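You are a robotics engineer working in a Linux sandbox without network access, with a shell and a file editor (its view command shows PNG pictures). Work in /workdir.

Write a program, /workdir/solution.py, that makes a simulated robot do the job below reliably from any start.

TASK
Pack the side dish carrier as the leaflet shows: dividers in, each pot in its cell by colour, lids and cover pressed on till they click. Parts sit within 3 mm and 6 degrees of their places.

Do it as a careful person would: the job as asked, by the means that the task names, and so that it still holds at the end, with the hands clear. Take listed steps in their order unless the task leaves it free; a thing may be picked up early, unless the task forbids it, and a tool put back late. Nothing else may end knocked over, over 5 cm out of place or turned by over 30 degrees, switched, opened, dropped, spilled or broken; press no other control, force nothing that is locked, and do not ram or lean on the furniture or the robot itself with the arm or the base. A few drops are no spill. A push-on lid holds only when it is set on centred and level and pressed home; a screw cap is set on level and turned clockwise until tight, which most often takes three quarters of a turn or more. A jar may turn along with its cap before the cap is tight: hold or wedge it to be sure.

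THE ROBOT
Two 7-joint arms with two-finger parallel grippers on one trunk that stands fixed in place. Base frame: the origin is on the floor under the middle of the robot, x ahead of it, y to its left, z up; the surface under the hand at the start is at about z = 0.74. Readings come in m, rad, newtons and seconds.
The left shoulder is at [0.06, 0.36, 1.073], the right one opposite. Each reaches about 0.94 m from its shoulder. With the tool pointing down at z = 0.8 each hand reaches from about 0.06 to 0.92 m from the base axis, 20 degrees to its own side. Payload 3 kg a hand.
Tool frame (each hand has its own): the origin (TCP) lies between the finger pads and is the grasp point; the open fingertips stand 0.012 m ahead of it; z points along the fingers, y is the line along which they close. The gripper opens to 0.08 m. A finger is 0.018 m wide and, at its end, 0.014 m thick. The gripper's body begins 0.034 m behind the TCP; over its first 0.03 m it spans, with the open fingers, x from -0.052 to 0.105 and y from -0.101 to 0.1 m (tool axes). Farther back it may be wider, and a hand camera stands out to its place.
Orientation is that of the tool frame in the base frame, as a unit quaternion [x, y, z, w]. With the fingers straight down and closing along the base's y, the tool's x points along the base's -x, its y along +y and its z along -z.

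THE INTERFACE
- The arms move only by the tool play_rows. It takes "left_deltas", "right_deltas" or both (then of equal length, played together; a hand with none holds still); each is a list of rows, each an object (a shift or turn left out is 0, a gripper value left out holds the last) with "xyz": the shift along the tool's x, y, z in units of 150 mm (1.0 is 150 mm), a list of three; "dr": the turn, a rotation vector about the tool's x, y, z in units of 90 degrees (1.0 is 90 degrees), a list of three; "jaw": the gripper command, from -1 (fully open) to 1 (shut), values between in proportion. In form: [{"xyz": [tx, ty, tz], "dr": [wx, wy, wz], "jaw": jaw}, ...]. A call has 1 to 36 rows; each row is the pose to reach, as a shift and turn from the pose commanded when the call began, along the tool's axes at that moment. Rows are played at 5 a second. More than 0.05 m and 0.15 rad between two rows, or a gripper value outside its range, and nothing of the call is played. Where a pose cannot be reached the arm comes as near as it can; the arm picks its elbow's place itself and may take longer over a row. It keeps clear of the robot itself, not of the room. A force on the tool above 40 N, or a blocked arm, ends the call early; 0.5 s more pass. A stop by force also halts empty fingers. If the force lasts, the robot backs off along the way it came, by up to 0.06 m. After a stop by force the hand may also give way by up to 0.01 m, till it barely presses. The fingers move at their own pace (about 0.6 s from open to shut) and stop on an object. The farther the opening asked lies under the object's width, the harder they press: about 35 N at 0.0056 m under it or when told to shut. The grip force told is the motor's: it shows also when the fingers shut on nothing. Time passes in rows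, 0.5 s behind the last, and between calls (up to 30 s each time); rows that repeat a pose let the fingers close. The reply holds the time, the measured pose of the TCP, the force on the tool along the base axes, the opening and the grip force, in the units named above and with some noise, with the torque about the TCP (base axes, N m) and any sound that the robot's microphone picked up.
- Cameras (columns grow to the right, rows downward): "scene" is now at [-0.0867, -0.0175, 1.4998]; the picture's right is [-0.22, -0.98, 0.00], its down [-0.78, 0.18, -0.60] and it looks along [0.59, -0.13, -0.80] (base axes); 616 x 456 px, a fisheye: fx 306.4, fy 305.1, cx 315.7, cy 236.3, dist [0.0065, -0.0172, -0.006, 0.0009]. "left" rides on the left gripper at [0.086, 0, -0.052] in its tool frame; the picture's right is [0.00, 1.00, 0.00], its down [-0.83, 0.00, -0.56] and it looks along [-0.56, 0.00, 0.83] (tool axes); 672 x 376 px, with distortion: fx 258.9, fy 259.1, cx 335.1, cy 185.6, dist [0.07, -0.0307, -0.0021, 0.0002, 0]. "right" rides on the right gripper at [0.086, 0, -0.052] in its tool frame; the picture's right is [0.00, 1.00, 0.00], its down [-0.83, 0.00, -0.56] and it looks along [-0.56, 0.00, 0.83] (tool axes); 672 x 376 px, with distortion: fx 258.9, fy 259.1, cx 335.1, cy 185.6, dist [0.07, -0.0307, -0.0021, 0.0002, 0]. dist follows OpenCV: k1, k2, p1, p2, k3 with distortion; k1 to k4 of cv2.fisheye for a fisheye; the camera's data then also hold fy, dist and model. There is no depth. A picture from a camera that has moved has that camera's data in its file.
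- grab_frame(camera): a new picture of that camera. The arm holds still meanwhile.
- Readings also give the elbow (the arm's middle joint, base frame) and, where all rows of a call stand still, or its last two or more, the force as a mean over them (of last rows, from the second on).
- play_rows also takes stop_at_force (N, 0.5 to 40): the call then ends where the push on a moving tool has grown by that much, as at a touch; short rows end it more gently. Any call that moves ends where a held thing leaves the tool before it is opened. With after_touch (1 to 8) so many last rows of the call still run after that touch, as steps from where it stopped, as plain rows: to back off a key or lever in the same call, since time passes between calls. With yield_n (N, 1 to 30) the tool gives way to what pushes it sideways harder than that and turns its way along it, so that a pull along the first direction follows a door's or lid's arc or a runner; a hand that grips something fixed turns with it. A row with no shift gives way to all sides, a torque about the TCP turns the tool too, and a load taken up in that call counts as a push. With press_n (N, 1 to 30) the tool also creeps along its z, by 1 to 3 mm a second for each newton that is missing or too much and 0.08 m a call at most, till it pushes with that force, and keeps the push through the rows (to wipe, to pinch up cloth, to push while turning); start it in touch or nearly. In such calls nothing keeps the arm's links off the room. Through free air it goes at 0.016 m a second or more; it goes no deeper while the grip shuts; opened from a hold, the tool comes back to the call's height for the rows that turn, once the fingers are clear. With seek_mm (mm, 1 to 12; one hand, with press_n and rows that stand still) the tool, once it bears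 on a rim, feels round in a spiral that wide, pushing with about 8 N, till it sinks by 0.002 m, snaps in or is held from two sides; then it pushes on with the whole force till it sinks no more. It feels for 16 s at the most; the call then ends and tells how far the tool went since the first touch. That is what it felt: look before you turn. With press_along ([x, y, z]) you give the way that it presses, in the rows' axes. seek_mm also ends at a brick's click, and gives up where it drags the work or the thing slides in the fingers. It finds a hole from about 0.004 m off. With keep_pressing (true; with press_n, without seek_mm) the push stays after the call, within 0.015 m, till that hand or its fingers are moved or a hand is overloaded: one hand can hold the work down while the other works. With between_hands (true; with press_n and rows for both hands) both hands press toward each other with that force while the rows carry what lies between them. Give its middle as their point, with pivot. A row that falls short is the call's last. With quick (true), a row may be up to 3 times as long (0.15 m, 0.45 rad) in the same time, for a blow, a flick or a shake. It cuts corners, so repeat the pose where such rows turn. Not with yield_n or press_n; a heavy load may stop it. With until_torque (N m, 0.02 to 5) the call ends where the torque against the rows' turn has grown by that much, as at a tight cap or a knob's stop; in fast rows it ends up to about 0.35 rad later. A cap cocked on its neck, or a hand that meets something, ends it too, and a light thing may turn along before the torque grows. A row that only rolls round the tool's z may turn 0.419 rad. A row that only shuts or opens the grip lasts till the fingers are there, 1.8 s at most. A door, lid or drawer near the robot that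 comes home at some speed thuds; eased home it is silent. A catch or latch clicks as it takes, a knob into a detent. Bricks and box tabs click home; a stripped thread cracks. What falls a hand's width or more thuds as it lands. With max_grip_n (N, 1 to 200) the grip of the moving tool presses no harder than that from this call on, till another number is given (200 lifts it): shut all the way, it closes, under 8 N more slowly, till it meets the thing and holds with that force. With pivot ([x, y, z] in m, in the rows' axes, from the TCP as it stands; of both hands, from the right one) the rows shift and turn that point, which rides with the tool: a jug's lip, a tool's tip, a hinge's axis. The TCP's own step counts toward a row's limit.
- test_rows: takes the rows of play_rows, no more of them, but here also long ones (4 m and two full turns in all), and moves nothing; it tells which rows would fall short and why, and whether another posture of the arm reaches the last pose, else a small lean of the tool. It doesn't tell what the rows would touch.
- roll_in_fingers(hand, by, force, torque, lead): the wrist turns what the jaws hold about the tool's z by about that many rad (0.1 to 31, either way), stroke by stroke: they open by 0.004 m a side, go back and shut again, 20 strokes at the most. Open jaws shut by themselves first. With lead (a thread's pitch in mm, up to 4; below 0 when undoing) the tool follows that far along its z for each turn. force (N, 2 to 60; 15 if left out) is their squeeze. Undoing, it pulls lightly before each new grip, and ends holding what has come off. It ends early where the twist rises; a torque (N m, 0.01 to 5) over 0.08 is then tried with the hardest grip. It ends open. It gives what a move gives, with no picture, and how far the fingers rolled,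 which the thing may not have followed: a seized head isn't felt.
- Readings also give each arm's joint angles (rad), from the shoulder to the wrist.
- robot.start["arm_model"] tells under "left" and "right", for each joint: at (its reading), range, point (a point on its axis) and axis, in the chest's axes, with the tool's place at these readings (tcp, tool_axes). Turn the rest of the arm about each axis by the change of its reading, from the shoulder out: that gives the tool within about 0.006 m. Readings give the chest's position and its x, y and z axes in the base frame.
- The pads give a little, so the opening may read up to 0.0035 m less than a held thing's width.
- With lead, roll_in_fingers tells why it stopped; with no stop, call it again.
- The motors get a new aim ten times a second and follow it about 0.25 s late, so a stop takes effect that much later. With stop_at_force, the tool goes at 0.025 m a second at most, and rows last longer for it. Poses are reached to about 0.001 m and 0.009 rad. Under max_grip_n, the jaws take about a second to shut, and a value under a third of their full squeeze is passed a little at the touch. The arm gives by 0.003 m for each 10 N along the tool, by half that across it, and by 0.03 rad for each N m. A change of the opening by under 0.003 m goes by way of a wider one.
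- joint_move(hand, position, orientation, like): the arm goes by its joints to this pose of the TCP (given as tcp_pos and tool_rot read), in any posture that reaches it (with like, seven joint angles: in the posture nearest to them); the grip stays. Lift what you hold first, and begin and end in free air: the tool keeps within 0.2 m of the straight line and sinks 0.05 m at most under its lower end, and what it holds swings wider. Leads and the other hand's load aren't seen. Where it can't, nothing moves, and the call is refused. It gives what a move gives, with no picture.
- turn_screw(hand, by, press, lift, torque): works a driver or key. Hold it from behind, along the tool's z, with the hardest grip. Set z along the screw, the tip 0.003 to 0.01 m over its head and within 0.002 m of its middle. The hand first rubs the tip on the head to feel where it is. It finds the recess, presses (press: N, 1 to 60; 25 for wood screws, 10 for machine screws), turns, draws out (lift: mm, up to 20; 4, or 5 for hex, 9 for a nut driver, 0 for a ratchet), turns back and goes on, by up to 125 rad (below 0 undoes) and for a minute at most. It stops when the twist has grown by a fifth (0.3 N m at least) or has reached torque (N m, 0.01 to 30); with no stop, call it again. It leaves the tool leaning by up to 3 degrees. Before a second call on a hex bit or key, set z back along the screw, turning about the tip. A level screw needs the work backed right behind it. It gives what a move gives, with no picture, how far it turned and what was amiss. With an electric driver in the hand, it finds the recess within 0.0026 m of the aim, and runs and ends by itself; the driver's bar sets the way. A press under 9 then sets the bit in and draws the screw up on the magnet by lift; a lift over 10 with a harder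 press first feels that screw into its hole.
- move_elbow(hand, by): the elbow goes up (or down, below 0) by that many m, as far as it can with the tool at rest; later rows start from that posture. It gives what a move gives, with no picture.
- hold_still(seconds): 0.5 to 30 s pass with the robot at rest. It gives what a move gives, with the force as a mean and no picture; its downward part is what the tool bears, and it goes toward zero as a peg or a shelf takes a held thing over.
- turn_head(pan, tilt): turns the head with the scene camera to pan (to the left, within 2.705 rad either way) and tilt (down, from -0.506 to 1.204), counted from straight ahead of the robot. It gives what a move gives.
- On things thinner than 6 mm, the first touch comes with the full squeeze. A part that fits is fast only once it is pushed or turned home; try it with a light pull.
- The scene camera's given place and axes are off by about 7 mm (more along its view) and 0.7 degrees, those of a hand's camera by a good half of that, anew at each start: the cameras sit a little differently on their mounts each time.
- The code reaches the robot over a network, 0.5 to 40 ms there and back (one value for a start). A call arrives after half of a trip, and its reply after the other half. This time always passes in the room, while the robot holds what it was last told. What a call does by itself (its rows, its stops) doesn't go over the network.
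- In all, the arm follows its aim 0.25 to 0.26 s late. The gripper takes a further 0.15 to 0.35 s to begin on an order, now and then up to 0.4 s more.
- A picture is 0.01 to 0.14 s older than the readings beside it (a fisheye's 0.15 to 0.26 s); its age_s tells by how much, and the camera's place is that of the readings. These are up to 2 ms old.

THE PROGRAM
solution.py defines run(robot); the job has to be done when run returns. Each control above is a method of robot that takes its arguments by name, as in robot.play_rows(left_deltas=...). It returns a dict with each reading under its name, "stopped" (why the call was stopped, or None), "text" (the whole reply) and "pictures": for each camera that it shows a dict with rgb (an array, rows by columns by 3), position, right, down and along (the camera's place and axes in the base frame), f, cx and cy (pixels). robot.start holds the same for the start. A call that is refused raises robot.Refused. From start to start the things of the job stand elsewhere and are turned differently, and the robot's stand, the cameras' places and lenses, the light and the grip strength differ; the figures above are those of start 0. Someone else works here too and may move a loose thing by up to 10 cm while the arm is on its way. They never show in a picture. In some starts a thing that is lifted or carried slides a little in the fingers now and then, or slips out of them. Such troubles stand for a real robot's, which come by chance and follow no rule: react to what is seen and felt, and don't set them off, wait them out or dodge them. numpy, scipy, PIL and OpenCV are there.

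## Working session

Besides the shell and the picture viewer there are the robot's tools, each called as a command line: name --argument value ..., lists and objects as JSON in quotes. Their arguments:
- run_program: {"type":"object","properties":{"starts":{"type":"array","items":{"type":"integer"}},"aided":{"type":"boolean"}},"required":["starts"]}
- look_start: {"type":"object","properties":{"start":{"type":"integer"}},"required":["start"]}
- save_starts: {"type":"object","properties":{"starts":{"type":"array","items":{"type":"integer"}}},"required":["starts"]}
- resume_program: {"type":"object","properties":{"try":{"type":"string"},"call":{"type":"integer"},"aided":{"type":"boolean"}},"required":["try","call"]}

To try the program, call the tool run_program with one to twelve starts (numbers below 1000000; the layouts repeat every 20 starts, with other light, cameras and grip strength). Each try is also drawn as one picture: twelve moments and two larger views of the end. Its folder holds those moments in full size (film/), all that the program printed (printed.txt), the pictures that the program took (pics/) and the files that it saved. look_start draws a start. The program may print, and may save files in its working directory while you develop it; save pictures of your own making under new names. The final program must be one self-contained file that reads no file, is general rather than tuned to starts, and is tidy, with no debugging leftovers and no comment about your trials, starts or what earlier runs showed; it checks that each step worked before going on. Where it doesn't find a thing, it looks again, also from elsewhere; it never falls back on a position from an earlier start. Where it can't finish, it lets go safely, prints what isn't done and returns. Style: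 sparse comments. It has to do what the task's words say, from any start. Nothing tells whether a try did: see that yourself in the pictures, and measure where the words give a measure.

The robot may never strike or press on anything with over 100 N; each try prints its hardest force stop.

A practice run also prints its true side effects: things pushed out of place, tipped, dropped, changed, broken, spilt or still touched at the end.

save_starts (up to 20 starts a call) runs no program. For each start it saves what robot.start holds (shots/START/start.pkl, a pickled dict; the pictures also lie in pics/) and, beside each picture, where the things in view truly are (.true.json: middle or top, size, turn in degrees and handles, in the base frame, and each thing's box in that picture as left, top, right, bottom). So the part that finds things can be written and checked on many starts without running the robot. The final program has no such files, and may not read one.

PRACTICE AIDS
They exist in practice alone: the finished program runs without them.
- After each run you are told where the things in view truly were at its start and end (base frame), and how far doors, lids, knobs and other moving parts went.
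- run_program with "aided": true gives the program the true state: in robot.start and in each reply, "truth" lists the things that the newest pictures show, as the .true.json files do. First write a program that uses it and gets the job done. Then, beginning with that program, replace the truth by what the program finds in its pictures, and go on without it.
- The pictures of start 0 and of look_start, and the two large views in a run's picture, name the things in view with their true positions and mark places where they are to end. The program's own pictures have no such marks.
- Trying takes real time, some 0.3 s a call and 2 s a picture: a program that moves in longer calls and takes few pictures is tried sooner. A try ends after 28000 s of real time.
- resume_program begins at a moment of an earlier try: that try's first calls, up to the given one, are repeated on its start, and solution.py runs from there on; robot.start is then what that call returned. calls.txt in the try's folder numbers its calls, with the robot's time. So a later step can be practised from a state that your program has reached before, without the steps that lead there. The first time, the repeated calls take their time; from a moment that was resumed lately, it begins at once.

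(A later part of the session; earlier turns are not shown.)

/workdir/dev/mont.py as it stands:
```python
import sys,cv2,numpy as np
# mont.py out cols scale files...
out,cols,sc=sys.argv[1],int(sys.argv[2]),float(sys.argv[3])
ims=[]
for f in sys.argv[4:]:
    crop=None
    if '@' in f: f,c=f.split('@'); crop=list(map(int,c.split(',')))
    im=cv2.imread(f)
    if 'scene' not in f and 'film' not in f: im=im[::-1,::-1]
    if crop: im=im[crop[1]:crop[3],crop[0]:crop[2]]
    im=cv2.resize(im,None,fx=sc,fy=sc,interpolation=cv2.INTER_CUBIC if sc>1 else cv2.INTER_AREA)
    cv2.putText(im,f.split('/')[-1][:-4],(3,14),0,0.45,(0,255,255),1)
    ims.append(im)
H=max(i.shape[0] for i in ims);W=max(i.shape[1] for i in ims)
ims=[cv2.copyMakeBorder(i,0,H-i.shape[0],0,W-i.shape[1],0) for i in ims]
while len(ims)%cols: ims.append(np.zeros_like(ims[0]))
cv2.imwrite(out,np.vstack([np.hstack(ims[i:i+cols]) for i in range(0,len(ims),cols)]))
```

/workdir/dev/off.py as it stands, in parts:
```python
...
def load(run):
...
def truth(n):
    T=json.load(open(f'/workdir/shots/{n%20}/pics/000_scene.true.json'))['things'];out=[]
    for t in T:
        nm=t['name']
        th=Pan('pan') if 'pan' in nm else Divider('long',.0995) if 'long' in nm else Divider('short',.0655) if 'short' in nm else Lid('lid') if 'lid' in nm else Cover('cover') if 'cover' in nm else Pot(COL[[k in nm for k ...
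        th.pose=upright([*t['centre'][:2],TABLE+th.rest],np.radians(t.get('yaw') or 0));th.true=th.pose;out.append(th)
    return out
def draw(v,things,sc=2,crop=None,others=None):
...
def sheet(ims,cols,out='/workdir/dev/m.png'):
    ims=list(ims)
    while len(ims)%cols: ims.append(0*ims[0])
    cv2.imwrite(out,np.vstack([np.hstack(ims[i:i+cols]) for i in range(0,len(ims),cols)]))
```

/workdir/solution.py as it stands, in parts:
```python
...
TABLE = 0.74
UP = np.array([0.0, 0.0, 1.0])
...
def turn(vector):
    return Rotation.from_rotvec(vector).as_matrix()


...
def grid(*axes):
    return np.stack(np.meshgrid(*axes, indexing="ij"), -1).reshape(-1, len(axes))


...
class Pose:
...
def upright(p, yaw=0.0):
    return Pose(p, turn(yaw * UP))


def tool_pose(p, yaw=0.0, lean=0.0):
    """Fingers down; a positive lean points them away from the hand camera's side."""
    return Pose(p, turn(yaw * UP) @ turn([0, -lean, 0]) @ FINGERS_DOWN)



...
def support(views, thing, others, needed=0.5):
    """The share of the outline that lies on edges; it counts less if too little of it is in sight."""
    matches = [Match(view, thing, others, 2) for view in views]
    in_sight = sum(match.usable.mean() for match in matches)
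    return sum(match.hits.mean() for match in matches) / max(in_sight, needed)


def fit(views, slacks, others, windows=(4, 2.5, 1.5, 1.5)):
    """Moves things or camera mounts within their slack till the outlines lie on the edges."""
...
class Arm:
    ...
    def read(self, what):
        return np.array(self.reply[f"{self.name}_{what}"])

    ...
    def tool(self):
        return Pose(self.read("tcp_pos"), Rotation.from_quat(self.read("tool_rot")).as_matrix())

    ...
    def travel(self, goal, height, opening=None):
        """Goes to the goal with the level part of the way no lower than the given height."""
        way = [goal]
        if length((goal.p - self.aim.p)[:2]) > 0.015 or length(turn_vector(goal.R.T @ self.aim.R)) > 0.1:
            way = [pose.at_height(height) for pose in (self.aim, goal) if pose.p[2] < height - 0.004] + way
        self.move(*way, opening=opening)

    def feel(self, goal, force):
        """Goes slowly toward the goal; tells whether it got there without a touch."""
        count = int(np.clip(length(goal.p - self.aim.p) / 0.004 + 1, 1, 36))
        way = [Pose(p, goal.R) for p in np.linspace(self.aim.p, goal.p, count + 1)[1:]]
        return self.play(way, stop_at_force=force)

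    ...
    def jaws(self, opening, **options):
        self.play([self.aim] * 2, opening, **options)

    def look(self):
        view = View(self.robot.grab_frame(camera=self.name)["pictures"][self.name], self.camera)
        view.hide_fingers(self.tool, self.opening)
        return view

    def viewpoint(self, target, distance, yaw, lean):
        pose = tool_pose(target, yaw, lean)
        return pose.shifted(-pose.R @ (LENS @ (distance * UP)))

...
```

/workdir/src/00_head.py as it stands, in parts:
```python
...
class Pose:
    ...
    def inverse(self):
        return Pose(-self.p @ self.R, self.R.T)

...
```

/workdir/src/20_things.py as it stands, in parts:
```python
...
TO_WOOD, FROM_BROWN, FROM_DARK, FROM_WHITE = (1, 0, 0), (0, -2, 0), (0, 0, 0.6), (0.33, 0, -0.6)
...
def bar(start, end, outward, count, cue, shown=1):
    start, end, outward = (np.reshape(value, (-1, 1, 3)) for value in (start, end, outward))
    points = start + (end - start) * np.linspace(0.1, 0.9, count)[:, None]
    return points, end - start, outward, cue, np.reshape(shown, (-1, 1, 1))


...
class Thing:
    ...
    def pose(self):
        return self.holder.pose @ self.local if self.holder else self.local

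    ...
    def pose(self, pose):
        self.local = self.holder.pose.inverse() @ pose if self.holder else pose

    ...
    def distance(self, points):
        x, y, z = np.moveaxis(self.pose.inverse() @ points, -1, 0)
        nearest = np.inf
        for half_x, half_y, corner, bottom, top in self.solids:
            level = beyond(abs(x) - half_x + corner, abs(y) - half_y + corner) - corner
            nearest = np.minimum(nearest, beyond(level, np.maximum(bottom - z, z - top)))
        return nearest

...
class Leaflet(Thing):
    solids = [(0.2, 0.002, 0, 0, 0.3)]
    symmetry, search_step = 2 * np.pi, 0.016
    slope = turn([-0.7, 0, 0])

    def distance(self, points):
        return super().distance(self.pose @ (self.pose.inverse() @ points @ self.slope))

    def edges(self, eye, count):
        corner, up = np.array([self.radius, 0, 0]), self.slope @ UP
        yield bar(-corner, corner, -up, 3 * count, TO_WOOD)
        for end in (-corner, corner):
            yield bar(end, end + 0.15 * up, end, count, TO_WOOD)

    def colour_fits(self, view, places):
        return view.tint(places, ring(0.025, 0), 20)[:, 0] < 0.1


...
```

run_program --starts '[8,9,3]' --aided true

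```text
start 8: the program ran to its end; ended at 19 s after 9 calls; force stops 0; side effects: none; picture: runs/008_start8/film.png
truly, at the start (base frame, m): carrier pan middle [0.505, -0.02, 0.753], turned -90.0 degrees; long divider middle [0.687, -0.03, 0.762], turned -89.0 degrees; short divider middle [0.627, -0.031, 0.762], turned -89.0 degrees; short divider middle [0.657, -0.031, 0.762], turned -89.0 degrees; kimchi pot middle [0.345, 0.214, 0.763], turned -169.0 degrees; spinach pot middle [0.658, 0.15, 0.763], turned 0.0 degrees; pickled radish pot middle [0.631, 0.231, 0.763], turned 119.0 degrees; black bean pot middle [0.421, 0.151, 0.763], turned -174.0 degrees; bean sprout pot middle [0.631, 0.362, 0.763], turned -20.0 degrees; seaweed pot middle [0.53, 0.211, 0.763], turned 146.0 degrees; pot lid middle [0.324, 0.088, 0.751], turned 67.0 degrees; pot lid middle [0.355, -0.009, 0.751], turned 113.0 degrees; pot lid middle [0.352, -0.147, 0.751], turned 81.0 degrees; pot lid middle [0.439, -0.196, 0.751], turned 83.0 degrees; pot lid middle [0.549, -0.196, 0.751], turned 93.0 degrees; pot lid middle [0.694, -0.198, 0.751], turned -82.0 degrees
truly, at the end (base frame, m): carrier pan middle [0.505, -0.02, 0.753], turned -90.0 degrees; long divider middle [0.687, -0.03, 0.762], turned -89.0 degrees; short divider middle [0.627, -0.031, 0.762], turned -89.0 degrees; short divider middle [0.657, -0.031, 0.762], turned -89.0 degrees; kimchi pot middle [0.345, 0.214, 0.763], turned -169.0 degrees; spinach pot middle [0.658, 0.15, 0.763], turned 0.0 degrees; pickled radish pot middle [0.631, 0.231, 0.763], turned 119.0 degrees; black bean pot middle [0.421, 0.151, 0.763], turned -174.0 degrees; bean sprout pot middle [0.631, 0.362, 0.763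], turned -20.0 degrees; seaweed pot middle [0.53, 0.211, 0.763], turned 146.0 degrees; pot lid middle [0.324, 0.088, 0.751], turned 67.0 degrees; pot lid middle [0.355, -0.009, 0.751], turned 113.0 degrees; pot lid middle [0.352, -0.147, 0.751], turned 81.0 degrees; pot lid middle [0.439, -0.196, 0.751], turned 83.0 degrees; pot lid middle [0.549, -0.196, 0.751], turned 93.0 degrees; pot lid middle [0.694, -0.198, 0.751], turned -82.0 degrees
False [ 0.6865 -0.0296  0.7958] [-0.4 -0.8 -0.8] [ 0.05 -0.01  0.  ]

start 9: the program ran to its end; ended at 19 s after 8 calls; force stops 0; side effects: none; picture: runs/008_start9/film.png
truly, at the start (base frame, m): carrier pan middle [0.605, -0.17, 0.753], turned -90.0 degrees; long divider middle [0.792, -0.193, 0.762], turned -95.0 degrees; short divider middle [0.732, -0.188, 0.762], turned -95.0 degrees; short divider middle [0.762, -0.19, 0.762], turned -95.0 degrees; kimchi pot middle [0.463, 0.138, 0.763], turned 26.0 degrees; spinach pot middle [0.725, -0.041, 0.763], turned 83.0 degrees; pickled radish pot middle [0.567, 0.114, 0.763], turned -69.0 degrees; black bean pot middle [0.522, 0.037, 0.763], turned 88.0 degrees; bean sprout pot middle [0.691, 0.21, 0.763], turned 38.0 degrees; seaweed pot middle [0.704, 0.033, 0.763], turned -99.0 degrees; pot lid middle [0.473, -0.073, 0.751], turned -129.0 degrees; pot lid middle [0.479, -0.167, 0.751], turned 92.0 degrees; pot lid middle [0.452, -0.26, 0.751], turned -61.0 degrees; pot lid middle [0.539, -0.363, 0.751], turned 67.0 degrees; pot lid middle [0.625, -0.328, 0.751], turned 92.0 degrees; pot lid middle [0.769, -0.351, 0.751], turned 40.0 degrees
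truly, at the end (base frame, m): carrier pan middle [0.605, -0.17, 0.753], turned -90.0 degrees; long divider middle [0.792, -0.193, 0.762], turned -95.0 degrees; short divider middle [0.732, -0.188, 0.762], turned -95.0 degrees; short divider middle [0.762, -0.19, 0.762], turned -95.0 degrees; kimchi pot middle [0.463, 0.138, 0.763], turned 26.0 degrees; spinach pot middle [0.725, -0.041, 0.763], turned 83.0 degrees; pickled radish pot middle [0.567, 0.114, 0.763], turned -69.0 degrees; black bean pot middle [0.522, 0.037, 0.763], turned 88.0 degrees; bean sprout pot middle [0.691, 0.21, 0.763], turned 38.0 degrees; seaweed pot middle [0.704, 0.033, 0.763], turned -99.0 degrees; pot lid middle [0.473, -0.073, 0.751], turned -129.0 degrees; pot lid middle [0.479, -0.167, 0.751], turned 92.0 degrees; pot lid middle [0.452, -0.26, 0.751], turned -61.0 degrees; pot lid middle [0.539, -0.363, 0.751], turned 67.0 degrees; pot lid middle [0.625, -0.328, 0.751], turned 92.0 degrees; pot lid middle [0.769, -0.351, 0.751], turned 40.0 degrees
False [ 0.7917 -0.1931  0.8025] [-0.3  1.   0.1] [ 0.01  0.01 -0.05]

start 3: the program ran to its end; ended at 18 s after 8 calls; force stops 0; side effects: none; picture: runs/008_start3/film.png
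truly, at the start (base frame, m): carrier pan middle [0.451, -0.023, 0.753], turned -83.0 degrees; long divider middle [0.648, -0.082, 0.762], turned -98.0 degrees; short divider middle [0.589, -0.074, 0.762], turned -98.0 degrees; short divider middle [0.618, -0.078, 0.762], turned -98.0 degrees; kimchi pot middle [0.332, 0.334, 0.763], turned 111.0 degrees; spinach pot middle [0.627, 0.169, 0.763], turned 20.0 degrees; pickled radish pot middle [0.434, 0.326, 0.763], turned 20.0 degrees; black bean pot middle [0.384, 0.196, 0.763], turned 22.0 degrees; bean sprout pot middle [0.626, 0.315, 0.763], turned -25.0 degrees; seaweed pot middle [0.508, 0.223, 0.763], turned -1.0 degrees; pot lid middle [0.311, 0.061, 0.751], turned 93.0 degrees; pot lid middle [0.298, -0.021, 0.751], turned 102.0 degrees; pot lid middle [0.3, -0.154, 0.751], turned 102.0 degrees; pot lid middle [0.381, -0.195, 0.751], turned 92.0 degrees; pot lid middle [0.471, -0.204, 0.751], turned 88.0 degrees; pot lid middle [0.57, -0.192, 0.751], turned -170.0 degrees
truly, at the end (base frame, m): carrier pan middle [0.451, -0.023, 0.753], turned -83.0 degrees; long divider middle [0.648, -0.082, 0.762], turned -98.0 degrees; short divider middle [0.589, -0.074, 0.762], turned -98.0 degrees; short divider middle [0.618, -0.078, 0.762], turned -98.0 degrees; kimchi pot middle [0.332, 0.334, 0.763], turned 111.0 degrees; spinach pot middle [0.627, 0.169, 0.763], turned 20.0 degrees; pickled radish pot middle [0.434, 0.326, 0.763], turned 20.0 degrees; black bean pot middle [0.384, 0.196, 0.763], turned 22.0 degrees; bean sprout pot middle [0.626, 0.315, 0.763], turned -25.0 degrees; seaweed pot middle [0.508, 0.223, 0.763], turned -1.0 degrees; pot lid middle [0.311, 0.061, 0.751], turned 93.0 degrees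; pot lid middle [0.298, -0.021, 0.751], turned 102.0 degrees; pot lid middle [0.3, -0.154, 0.751], turned 102.0 degrees; pot lid middle [0.381, -0.195, 0.751], turned 92.0 degrees; pot lid middle [0.471, -0.204, 0.751], turned 88.0 degrees; pot lid middle [0.57, -0.192, 0.751], turned -170.0 degrees
True [ 0.6479 -0.0821  0.7772] [-0.6 -0.1  0.1] [0.06 0.01 0.01]
```

```bash
cd /workdir && cat runs/008_start{8,9}/trace.txt | grep -i "stop_at\|TOUCH"; python dev/mont.py dev/m.png 2 1.4 $(ls runs/008_start8/pics/*.png | tail -2) $(ls runs/008_start9/pics/*.png | tail -2); ls runs/008_start9/film
```

```text
#5 t14.3 r n31 [ 0.6865 -0.0296  0.7958] y1.59 e[-0.5  0.4 18.8] [-4 -4  0] F[-0.4, -0.8, -0.8] w0.0139 {'stop_at_force': 3} TOUCH  | [0.316, 0.866, 0.206, 1.51, -0.23, 0.787, -0.972]
#4 t13.7 r n31 [ 0.7917 -0.1931  0.8025] y1.48 e[-0.3 -0.1 25.5] [-3  0  1] F[-0.3, 1.0, 0.1] w0.0142 {'stop_at_force': 3} TOUCH  | [0.119, 0.99, 0.15, 1.246, -0.161, 0.918, -1.183]
00_0s.png
01_0s.png
02_8s.png
03_8s.png
04_8s.png
05_14s.png
06_14s.png
07_19s.png
08_19s.png
09_19s.png
10_19s.png
11_19s.png
```

View /workdir/dev/m.png

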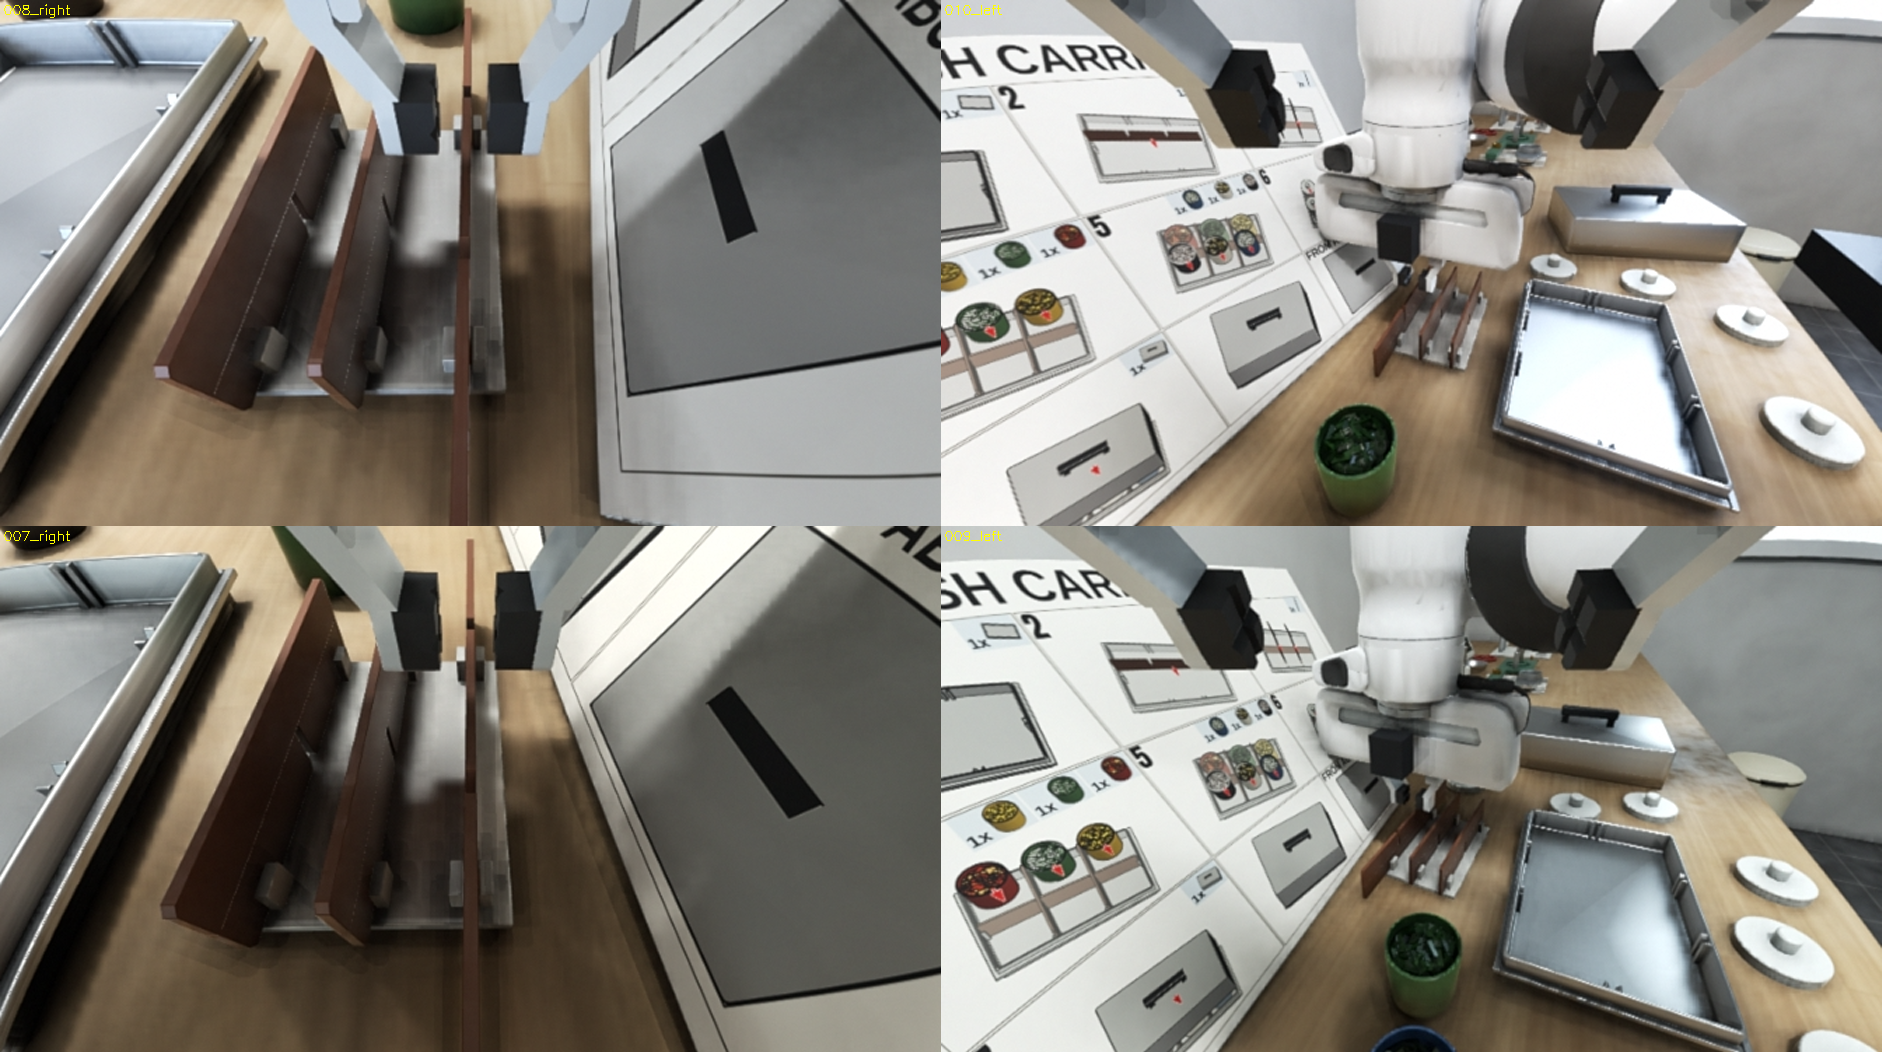

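```bash
cd /workdir && sed -i 's/solids = \[(0.2, 0.002, 0, 0, 0.3)\]/solids = [(0.21, 0.002, 0, 0, 0.3)]/; s/slope = turn(\[-0.7, 0, 0\])/slope = turn([-0.45, 0, 0])/' src/20_things.py && cat > dev/e6.py <<'E'

def run(robot):
    r, l = Arm(robot, "right"), Arm(robot, "left")
    t = robot.start["truth"][1]
    x = t["centre"][0]
    roll = 0.2 if x < 0.66 else 0.3 if x < 0.68 else 0.1 if x < 0.7 else 0.14
    base = upright([*t["centre"][:2], 0.749], np.radians(t["yaw"]) + np.pi) @ Pose(R=turn([-roll, 0, 0]))
    g = base @ tool_pose([0, 0, 0.032])
    l.travel(l.viewpoint(g.p + 0.03 * UP, 0.32, -1.57, 0.45), 0.95)
    r.travel(g @ Pose([0, 0, -0.05]), 1.0, 0.024)
    ok = r.feel(g, 3)
    print(roll, ok, r.tool.p, r.read("wrist_force"), r.read("wrist_torque"))
    l.look()
    r.jaws(0, max_grip_n=20)
    print(r.opening, r.read("wrist_force"), r.read("wrist_torque"))
    r.look(); l.look()
    ok = r.feel(g @ Pose([0, 0, -0.03]), 8)
    print(ok, r.opening, r.read("wrist_force"), r.read("wrist_torque"))
    l.look()
E
cat src/*.py dev/e6.py dev/hooks.py > solution.py
cd dev; cat > t8.py <<'E'
from off import *
M=pickle.load(open('mounts.pkl','rb'))
for s,q in ((9,[.833,-.093,0]),(3,[.712,-.029,-.05])):
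    V,cams,n=load(f'007_start{s}');T=truth(n);views=[V[i] for i in range(9)]
    W,c2,n=load(f'008_start{s}');views+=[W[i] for i in range(3)]
    for h in cams: cams[h].mount=c2[h].mount=Pose(*M[s,h])
    lf=Leaflet('l');lf.pose=upright([*q[:2],TABLE],q[2]-np.pi/2)
    fit(views,{lf:lf.level_slack},T,(14,10,6,4,2.5,2))
    print(lf.pose.p*1000,lf.pose.yaw,np.array([support([v],lf,T) for v in views]))
    print(lf.distance(W[1].tool@grid([-.02,.02],[-.101,.101],[-.037]))*1000)
    if s==9: sheet([draw(v,[lf],1.4) for v in (V[4],V[3],W[0],W[2])],2)
E
python t8.py
```

```text
[833.04 -93.09 740.  ] -1.5433165747176645 [0.94 0.6  0.3  0.8  0.91 0.76 0.73 0.37 0.91 0.7  0.04 0.69]
[  7.64 169.14   3.49 173.28]
[711.89 -28.99 740.  ] -1.5892209018678134 [0.95 0.97 0.23 0.97 0.91 0.84 0.83 0.23 1.   0.74 0.51 0.52]
[  1.66 174.67  -1.22 179.17]
```

run_program --starts '[8,9,3,0]' --aided true

```text
start 8: the program ran to its end; ended at 16 s after 10 calls; force stops 0; side effects: none; picture: runs/009_start8/film.png
truly, at the start (base frame, m): carrier pan middle [0.505, -0.02, 0.753], turned -90.0 degrees; long divider middle [0.687, -0.03, 0.762], turned -89.0 degrees; short divider middle [0.627, -0.031, 0.762], turned -89.0 degrees; short divider middle [0.657, -0.031, 0.762], turned -89.0 degrees; kimchi pot middle [0.345, 0.214, 0.763], turned -169.0 degrees; spinach pot middle [0.658, 0.15, 0.763], turned 0.0 degrees; pickled radish pot middle [0.631, 0.231, 0.763], turned 119.0 degrees; black bean pot middle [0.421, 0.151, 0.763], turned -174.0 degrees; bean sprout pot middle [0.631, 0.362, 0.763], turned -20.0 degrees; seaweed pot middle [0.53, 0.211, 0.763], turned 146.0 degrees; pot lid middle [0.324, 0.088, 0.751], turned 67.0 degrees;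 pot lid middle [0.355, -0.009, 0.751], turned 113.0 degrees; pot lid middle [0.352, -0.147, 0.751], turned 81.0 degrees; pot lid middle [0.439, -0.196, 0.751], turned 83.0 degrees; pot lid middle [0.549, -0.196, 0.751], turned 93.0 degrees; pot lid middle [0.694, -0.198, 0.751], turned -82.0 degrees
truly, at the end (base frame, m): carrier pan middle [0.505, -0.02, 0.753], turned -90.0 degrees; long divider middle [0.687, -0.03, 0.762], turned -89.0 degrees; short divider middle [0.627, -0.031, 0.762], turned -89.0 degrees; short divider middle [0.657, -0.031, 0.762], turned -89.0 degrees; kimchi pot middle [0.345, 0.214, 0.763], turned -169.0 degrees; spinach pot middle [0.658, 0.15, 0.763], turned 0.0 degrees; pickled radish pot middle [0.631, 0.231, 0.763], turned 119.0 degrees; black bean pot middle [0.421, 0.151, 0.763], turned -174.0 degrees; bean sprout pot middle [0.631, 0.362, 0.763], turned -20.0 degrees; seaweed pot middle [0.53, 0.211, 0.763], turned 146.0 degrees; pot lid middle [0.324, 0.088, 0.751], turned 67.0 degrees; pot lid middle [0.355, -0.009, 0.751], turned 113.0 degrees; pot lid middle [0.352, -0.147, 0.751], turned 81.0 degrees; pot lid middle [0.439, -0.196, 0.751], turned 83.0 degrees; pot lid middle [0.549, -0.196, 0.751], turned 93.0 degrees; pot lid middle [0.694, -0.198, 0.751], turned -82.0 degrees
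0.1 False [ 0.6836 -0.0296  0.7928] [-0.7 -0.4  0.1] [-0.01 -0.03 -0.02]
0.0 [ 0.2 -0.9 -0.2] [ 0.04 -0.02  0.01]
True 0.0 [ 0.   0.8 -0.4] [-0.01 -0.01  0.  ]

start 9: the program ran to its end; ended at 16 s after 10 calls; force stops 0; side effects: none; picture: runs/009_start9/film.png
truly, at the start (base frame, m): carrier pan middle [0.605, -0.17, 0.753], turned -90.0 degrees; long divider middle [0.792, -0.193, 0.762], turned -95.0 degrees; short divider middle [0.732, -0.188, 0.762], turned -95.0 degrees; short divider middle [0.762, -0.19, 0.762], turned -95.0 degrees; kimchi pot middle [0.463, 0.138, 0.763], turned 26.0 degrees; spinach pot middle [0.725, -0.041, 0.763], turned 83.0 degrees; pickled radish pot middle [0.567, 0.114, 0.763], turned -69.0 degrees; black bean pot middle [0.522, 0.037, 0.763], turned 88.0 degrees; bean sprout pot middle [0.691, 0.21, 0.763], turned 38.0 degrees; seaweed pot middle [0.704, 0.033, 0.763], turned -99.0 degrees; pot lid middle [0.473, -0.073, 0.751], turned -129.0 degrees; pot lid middle [0.479, -0.167, 0.751], turned 92.0 degrees; pot lid middle [0.452, -0.26, 0.751], turned -61.0 degrees; pot lid middle [0.539, -0.363, 0.751], turned 67.0 degrees; pot lid middle [0.625, -0.328, 0.751], turned 92.0 degrees; pot lid middle [0.769, -0.351, 0.751], turned 40.0 degrees
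truly, at the end (base frame, m): carrier pan middle [0.605, -0.17, 0.753], turned -90.0 degrees; long divider middle [0.792, -0.193, 0.762], turned -95.0 degrees; short divider middle [0.732, -0.188, 0.762], turned -95.0 degrees; short divider middle [0.764, -0.191, 0.762], turned -95.0 degrees; kimchi pot middle [0.463, 0.138, 0.763], turned 26.0 degrees; spinach pot middle [0.725, -0.041, 0.763], turned 83.0 degrees; pickled radish pot middle [0.567, 0.114, 0.763], turned -69.0 degrees; black bean pot middle [0.522, 0.037, 0.763], turned 88.0 degrees; bean sprout pot middle [0.691, 0.21, 0.763], turned 38.0 degrees; seaweed pot middle [0.704, 0.033, 0.763], turned -99.0 degrees; pot lid middle [0.473, -0.073, 0.751], turned -129.0 degrees; pot lid middle [0.479, -0.167, 0.751], turned 92.0 degrees; pot lid middle [0.452, -0.26, 0.751], turned -61.0 degrees; pot lid middle [0.539, -0.363, 0.751], turned 67.0 degrees; pot lid middle [0.625, -0.328, 0.751], turned 92.0 degrees; pot lid middle [0.769, -0.351, 0.751], turned 40.0 degrees
0.14 False [ 0.7862 -0.191   0.7948] [-0.1 -0.1  0.7] [-0.02  0.01  0.02]
0.0001 [-0.9  0.6  0.5] [ 0.01  0.02 -0.01]
True 0.0001 [-0.3 -0.1  0.1] [ 0.01  0.05 -0.01]

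start 3: the program ran to its end; ended at 14 s after 9 calls; force stops 0; side effects: none; picture: runs/009_start3/film.png
truly, at the start (base frame, m): carrier pan middle [0.451, -0.023, 0.753], turned -83.0 degrees; long divider middle [0.648, -0.082, 0.762], turned -98.0 degrees; short divider middle [0.589, -0.074, 0.762], turned -98.0 degrees; short divider middle [0.618, -0.078, 0.762], turned -98.0 degrees; kimchi pot middle [0.332, 0.334, 0.763], turned 111.0 degrees; spinach pot middle [0.627, 0.169, 0.763], turned 20.0 degrees; pickled radish pot middle [0.434, 0.326, 0.763], turned 20.0 degrees; black bean pot middle [0.384, 0.196, 0.763], turned 22.0 degrees; bean sprout pot middle [0.626, 0.315, 0.763], turned -25.0 degrees; seaweed pot middle [0.508, 0.223, 0.763], turned -1.0 degrees; pot lid middle [0.311, 0.061, 0.751], turned 93.0 degrees; pot lid middle [0.298, -0.021, 0.751], turned 102.0 degrees; pot lid middle [0.3, -0.154, 0.751], turned 102.0 degrees; pot lid middle [0.381, -0.195, 0.751], turned 92.0 degrees; pot lid middle [0.471, -0.204, 0.751], turned 88.0 degrees; pot lid middle [0.57, -0.192, 0.751], turned -170.0 degrees
truly, at the end (base frame, m): carrier pan middle [0.451, -0.023, 0.753], turned -83.0 degrees; long divider middle [0.648, -0.082, 0.762], turned -98.0 degrees; short divider middle [0.589, -0.074, 0.762], turned -98.0 degrees; short divider middle [0.618, -0.078, 0.762], turned -98.0 degrees; kimchi pot middle [0.332, 0.334, 0.763], turned 111.0 degrees; spinach pot middle [0.627, 0.169, 0.763], turned 20.0 degrees; pickled radish pot middle [0.434, 0.326, 0.763], turned 20.0 degrees; black bean pot middle [0.384, 0.196, 0.763], turned 22.0 degrees; bean sprout pot middle [0.626, 0.315, 0.763], turned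 -25.0 degrees; seaweed pot middle [0.508, 0.223, 0.763], turned -1.0 degrees; pot lid middle [0.311, 0.061, 0.751], turned 93.0 degrees; pot lid middle [0.298, -0.021, 0.751], turned 102.0 degrees; pot lid middle [0.3, -0.154, 0.751], turned 102.0 degrees; pot lid middle [0.381, -0.195, 0.751], turned 92.0 degrees; pot lid middle [0.471, -0.204, 0.751], turned 88.0 degrees; pot lid middle [0.57, -0.192, 0.751], turned -170.0 degrees
0.2 False [ 0.6391 -0.0809  0.7957] [-0.1  0.1  1.7] [-0.02  0.01  0.02]
0.0 [-0.1  0.7 -0.2] [ 0.01  0.01 -0.03]
True 0.0 [-0.2 -0.9  0.1] [-0.05 -0.01  0.  ]

start 0: the program ran to its end; ended at 14 s after 9 calls; force stops 0; side effects: none; picture: runs/009_start0/film.png
truly, at the start (base frame, m): carrier pan middle [0.493, -0.119, 0.753], turned -91.0 degrees; long divider middle [0.671, -0.113, 0.762], turned -97.0 degrees; short divider middle [0.611, -0.106, 0.762], turned -97.0 degrees; short divider middle [0.641, -0.109, 0.762], turned -97.0 degrees; kimchi pot middle [0.426, 0.187, 0.763], turned 175.0 degrees; spinach pot middle [0.681, 0.051, 0.763], turned -150.0 degrees; pickled radish pot middle [0.58, 0.286, 0.763], turned 68.0 degrees; black bean pot middle [0.404, 0.075, 0.763], turned -108.0 degrees; bean sprout pot middle [0.614, 0.172, 0.763], turned 113.0 degrees; seaweed pot middle [0.553, 0.085, 0.763], turned 21.0 degrees; pot lid middle [0.356, -0.021, 0.751], turned -106.0 degrees; pot lid middle [0.349, -0.112, 0.751], turned 82.0 degrees; pot lid middle [0.358, -0.2, 0.751], turned 150.0 degrees; pot lid middle [0.413, -0.298, 0.751], turned 91.0 degrees; pot lid middle [0.513, -0.287, 0.751], turned 97.0 degrees; pot lid middle [0.677, -0.289, 0.751], turned 80.0 degrees
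truly, at the end (base frame, m): carrier pan middle [0.493, -0.119, 0.753], turned -91.0 degrees; long divider middle [0.671, -0.113, 0.762], turned -97.0 degrees; short divider middle [0.611, -0.106, 0.762], turned -97.0 degrees; short divider middle [0.641, -0.109, 0.762], turned -97.0 degrees; kimchi pot middle [0.426, 0.187, 0.763], turned 175.0 degrees; spinach pot middle [0.681, 0.051, 0.763], turned -150.0 degrees; pickled radish pot middle [0.58, 0.286, 0.763], turned 68.0 degrees; black bean pot middle [0.404, 0.075, 0.763], turned -108.0 degrees; bean sprout pot middle [0.614, 0.172, 0.763], turned 113.0 degrees; seaweed pot middle [0.553, 0.085, 0.763], turned 21.0 degrees; pot lid middle [0.356, -0.021, 0.751], turned -106.0 degrees; pot lid middle [0.349, -0.112, 0.751], turned 82.0 degrees; pot lid middle [0.358, -0.2, 0.751], turned 150.0 degrees; pot lid middle [0.413, -0.298, 0.751], turned 91.0 degrees; pot lid middle [0.513, -0.287, 0.751], turned 97.0 degrees; pot lid middle [0.677, -0.289, 0.751], turned 80.0 degrees
0.3 False [ 0.6572 -0.1107  0.7971] [-0.1 -0.4  0.4] [ 0.    0.02 -0.01]
0.001 [-0.3 -0.1  1. ] [ 0.01  0.03 -0.01]
True 0.001 [-0.6 -0.9  0.8] [-0.01  0.03  0.01]
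```

View /workdir/dev/m.png

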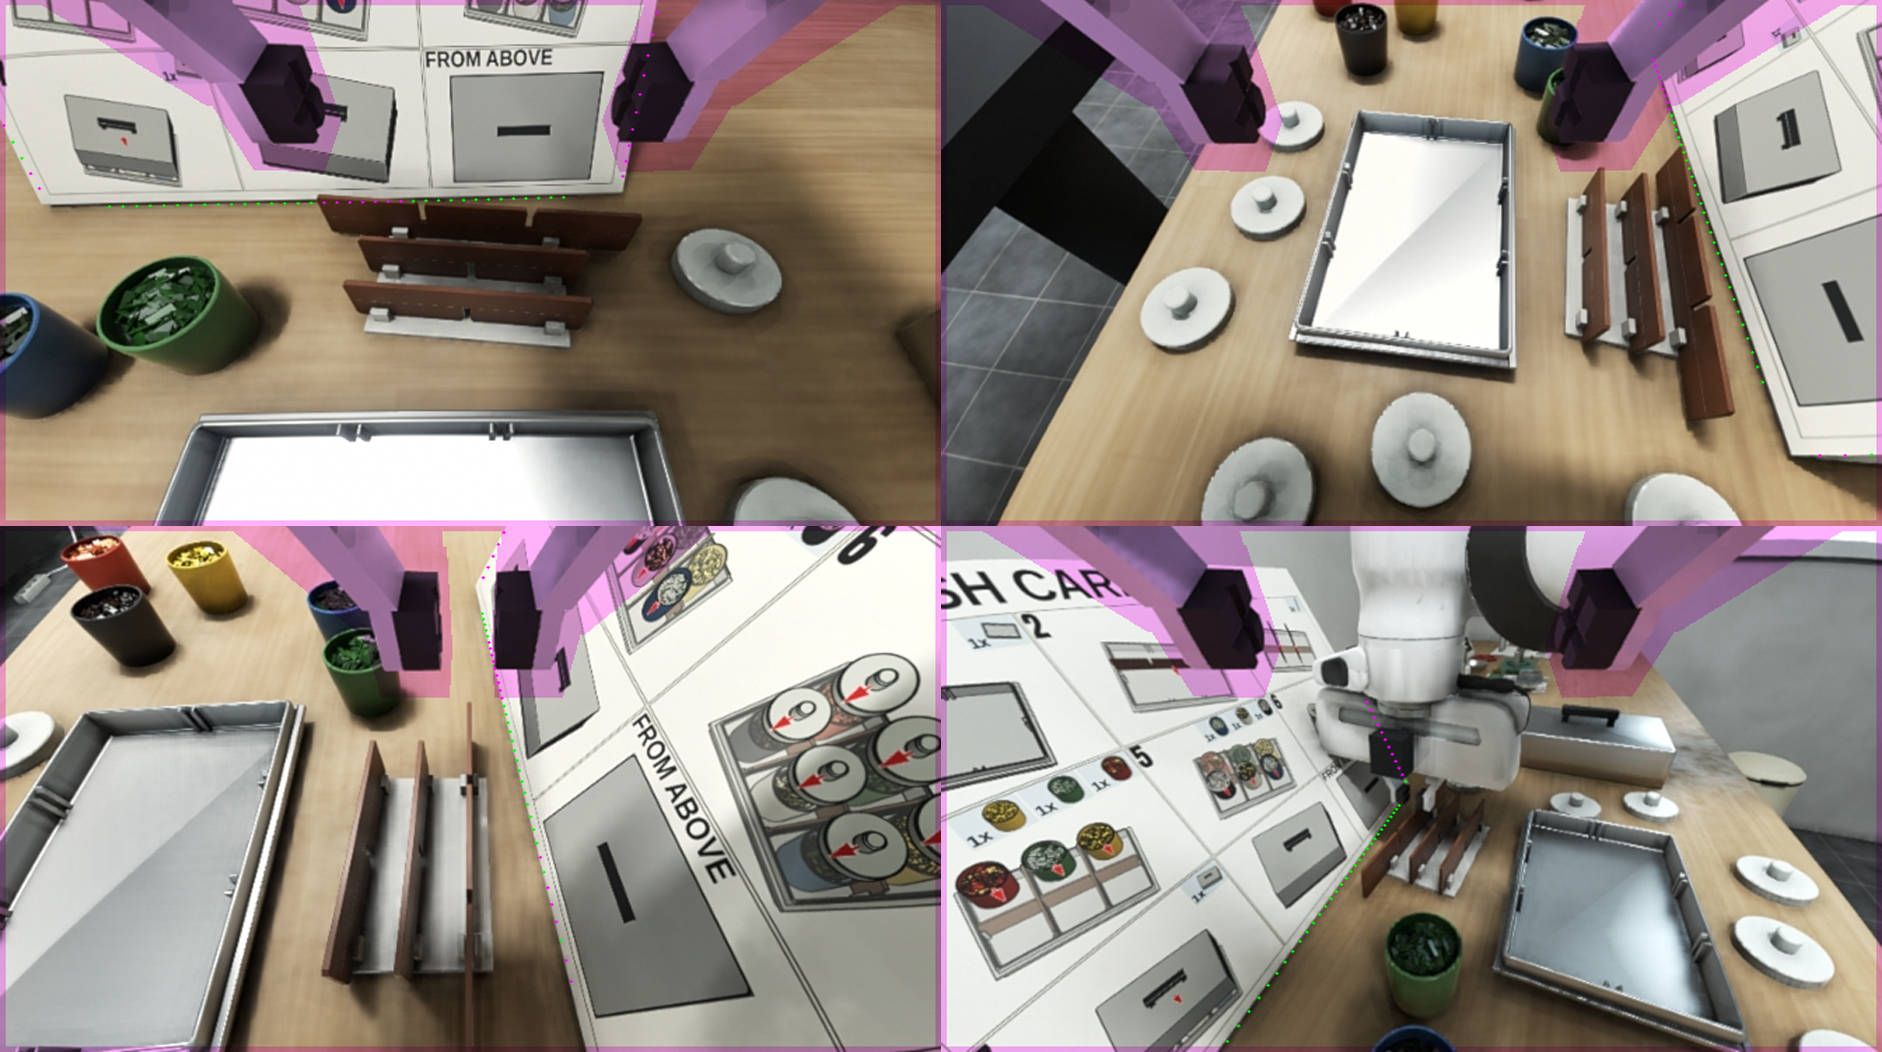

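```bash
cd /workdir/dev; cat > t8.py <<'E'
from off import *
from scipy.optimize import least_squares
M=pickle.load(open('mounts.pkl','rb'))
class LF(Leaflet):
    def edges(self, eye, count):
        corner, up = np.array([self.radius, 0, 0]), self.slope @ UP
        yield bar(-corner, corner, -up, 3 * count, TO_WOOD)
        for end in (-corner, corner):
            yield bar(end, end + 0.22 * up, end, 2*count, FROM_WHITE)
for s,q in ((9,[.833,-.093,0]),(3,[.712,-.029,-.05]),(1,[.74,-.123,-.26]),(17,[.771,-.115,0])):
    V,cams,n=load(f'007_start{s}');T=truth(n);views=[V[i] for i in range(9)];c2=cams
    if s in(9,3): W,c2,n=load(f'008_start{s}');views+=[W[i] for i in range(3)]
    for h in cams: cams[h].mount=c2[h].mount=Pose(*M[s,h])
    out=[]
    for w in (.2,.205,.21,.215):
      for sl in (.5,.6,.7):
        lf=LF('l');lf.pose=upright([*q[:2],TABLE],q[2]-np.pi/2);lf.solids=[(w,.002,0,0,.3)];lf.slope=turn([-sl,0,0])
        fit(views,{lf:lf.level_slack},T,(14,10,6))
        fit(views,{lf:lf.level_slack+[0,0,0,.1,0,0]},T,(6,4,2.5,2))
        out.append((support(views,lf,T),w,sl-np.arcsin(lf.pose.R[2,1]),lf))
    out.sort(key=lambda x:-x[0]);print(s,[np.round(o[:3],3).tolist() for o in out[:5]]);lf=out[0][3]
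    if s in(9,3): print((lf.pose.inverse()@(W[1].tool@grid([-.02,.02],[-.101],[-.037]))@lf.slope)*1000)
    if s==9: sheet([draw(v,[lf],1.4) for v in (V[4],V[3],V[5],W[2])],2)
E
python t8.py
```

```text
9 [[0.825, 0.205, 0.477], [0.825, 0.21, 0.461], [0.825, 0.21, 0.466], [0.822, 0.205, 0.473], [0.802, 0.2, 0.395]]
[[ 85.39   6.64 114.92]
 [125.13   2.56 112.87]]
3 [[0.88, 0.21, 0.449], [0.878, 0.21, 0.455], [0.86, 0.2, 0.463], [0.858, 0.2, 0.466], [0.858, 0.2, 0.464]]
[[47.61  3.71 84.22]
 [87.31 -0.74 82.11]]
1 [[1.0, 0.21, 0.46], [1.0, 0.21, 0.462], [1.0, 0.21, 0.465], [0.988, 0.215, 0.531], [0.987, 0.215, 0.528]]
17 [[0.944, 0.205, 0.461], [0.944, 0.205, 0.44], [0.94, 0.21, 0.424], [0.933, 0.21, 0.431], [0.93, 0.215, 0.518]]
```

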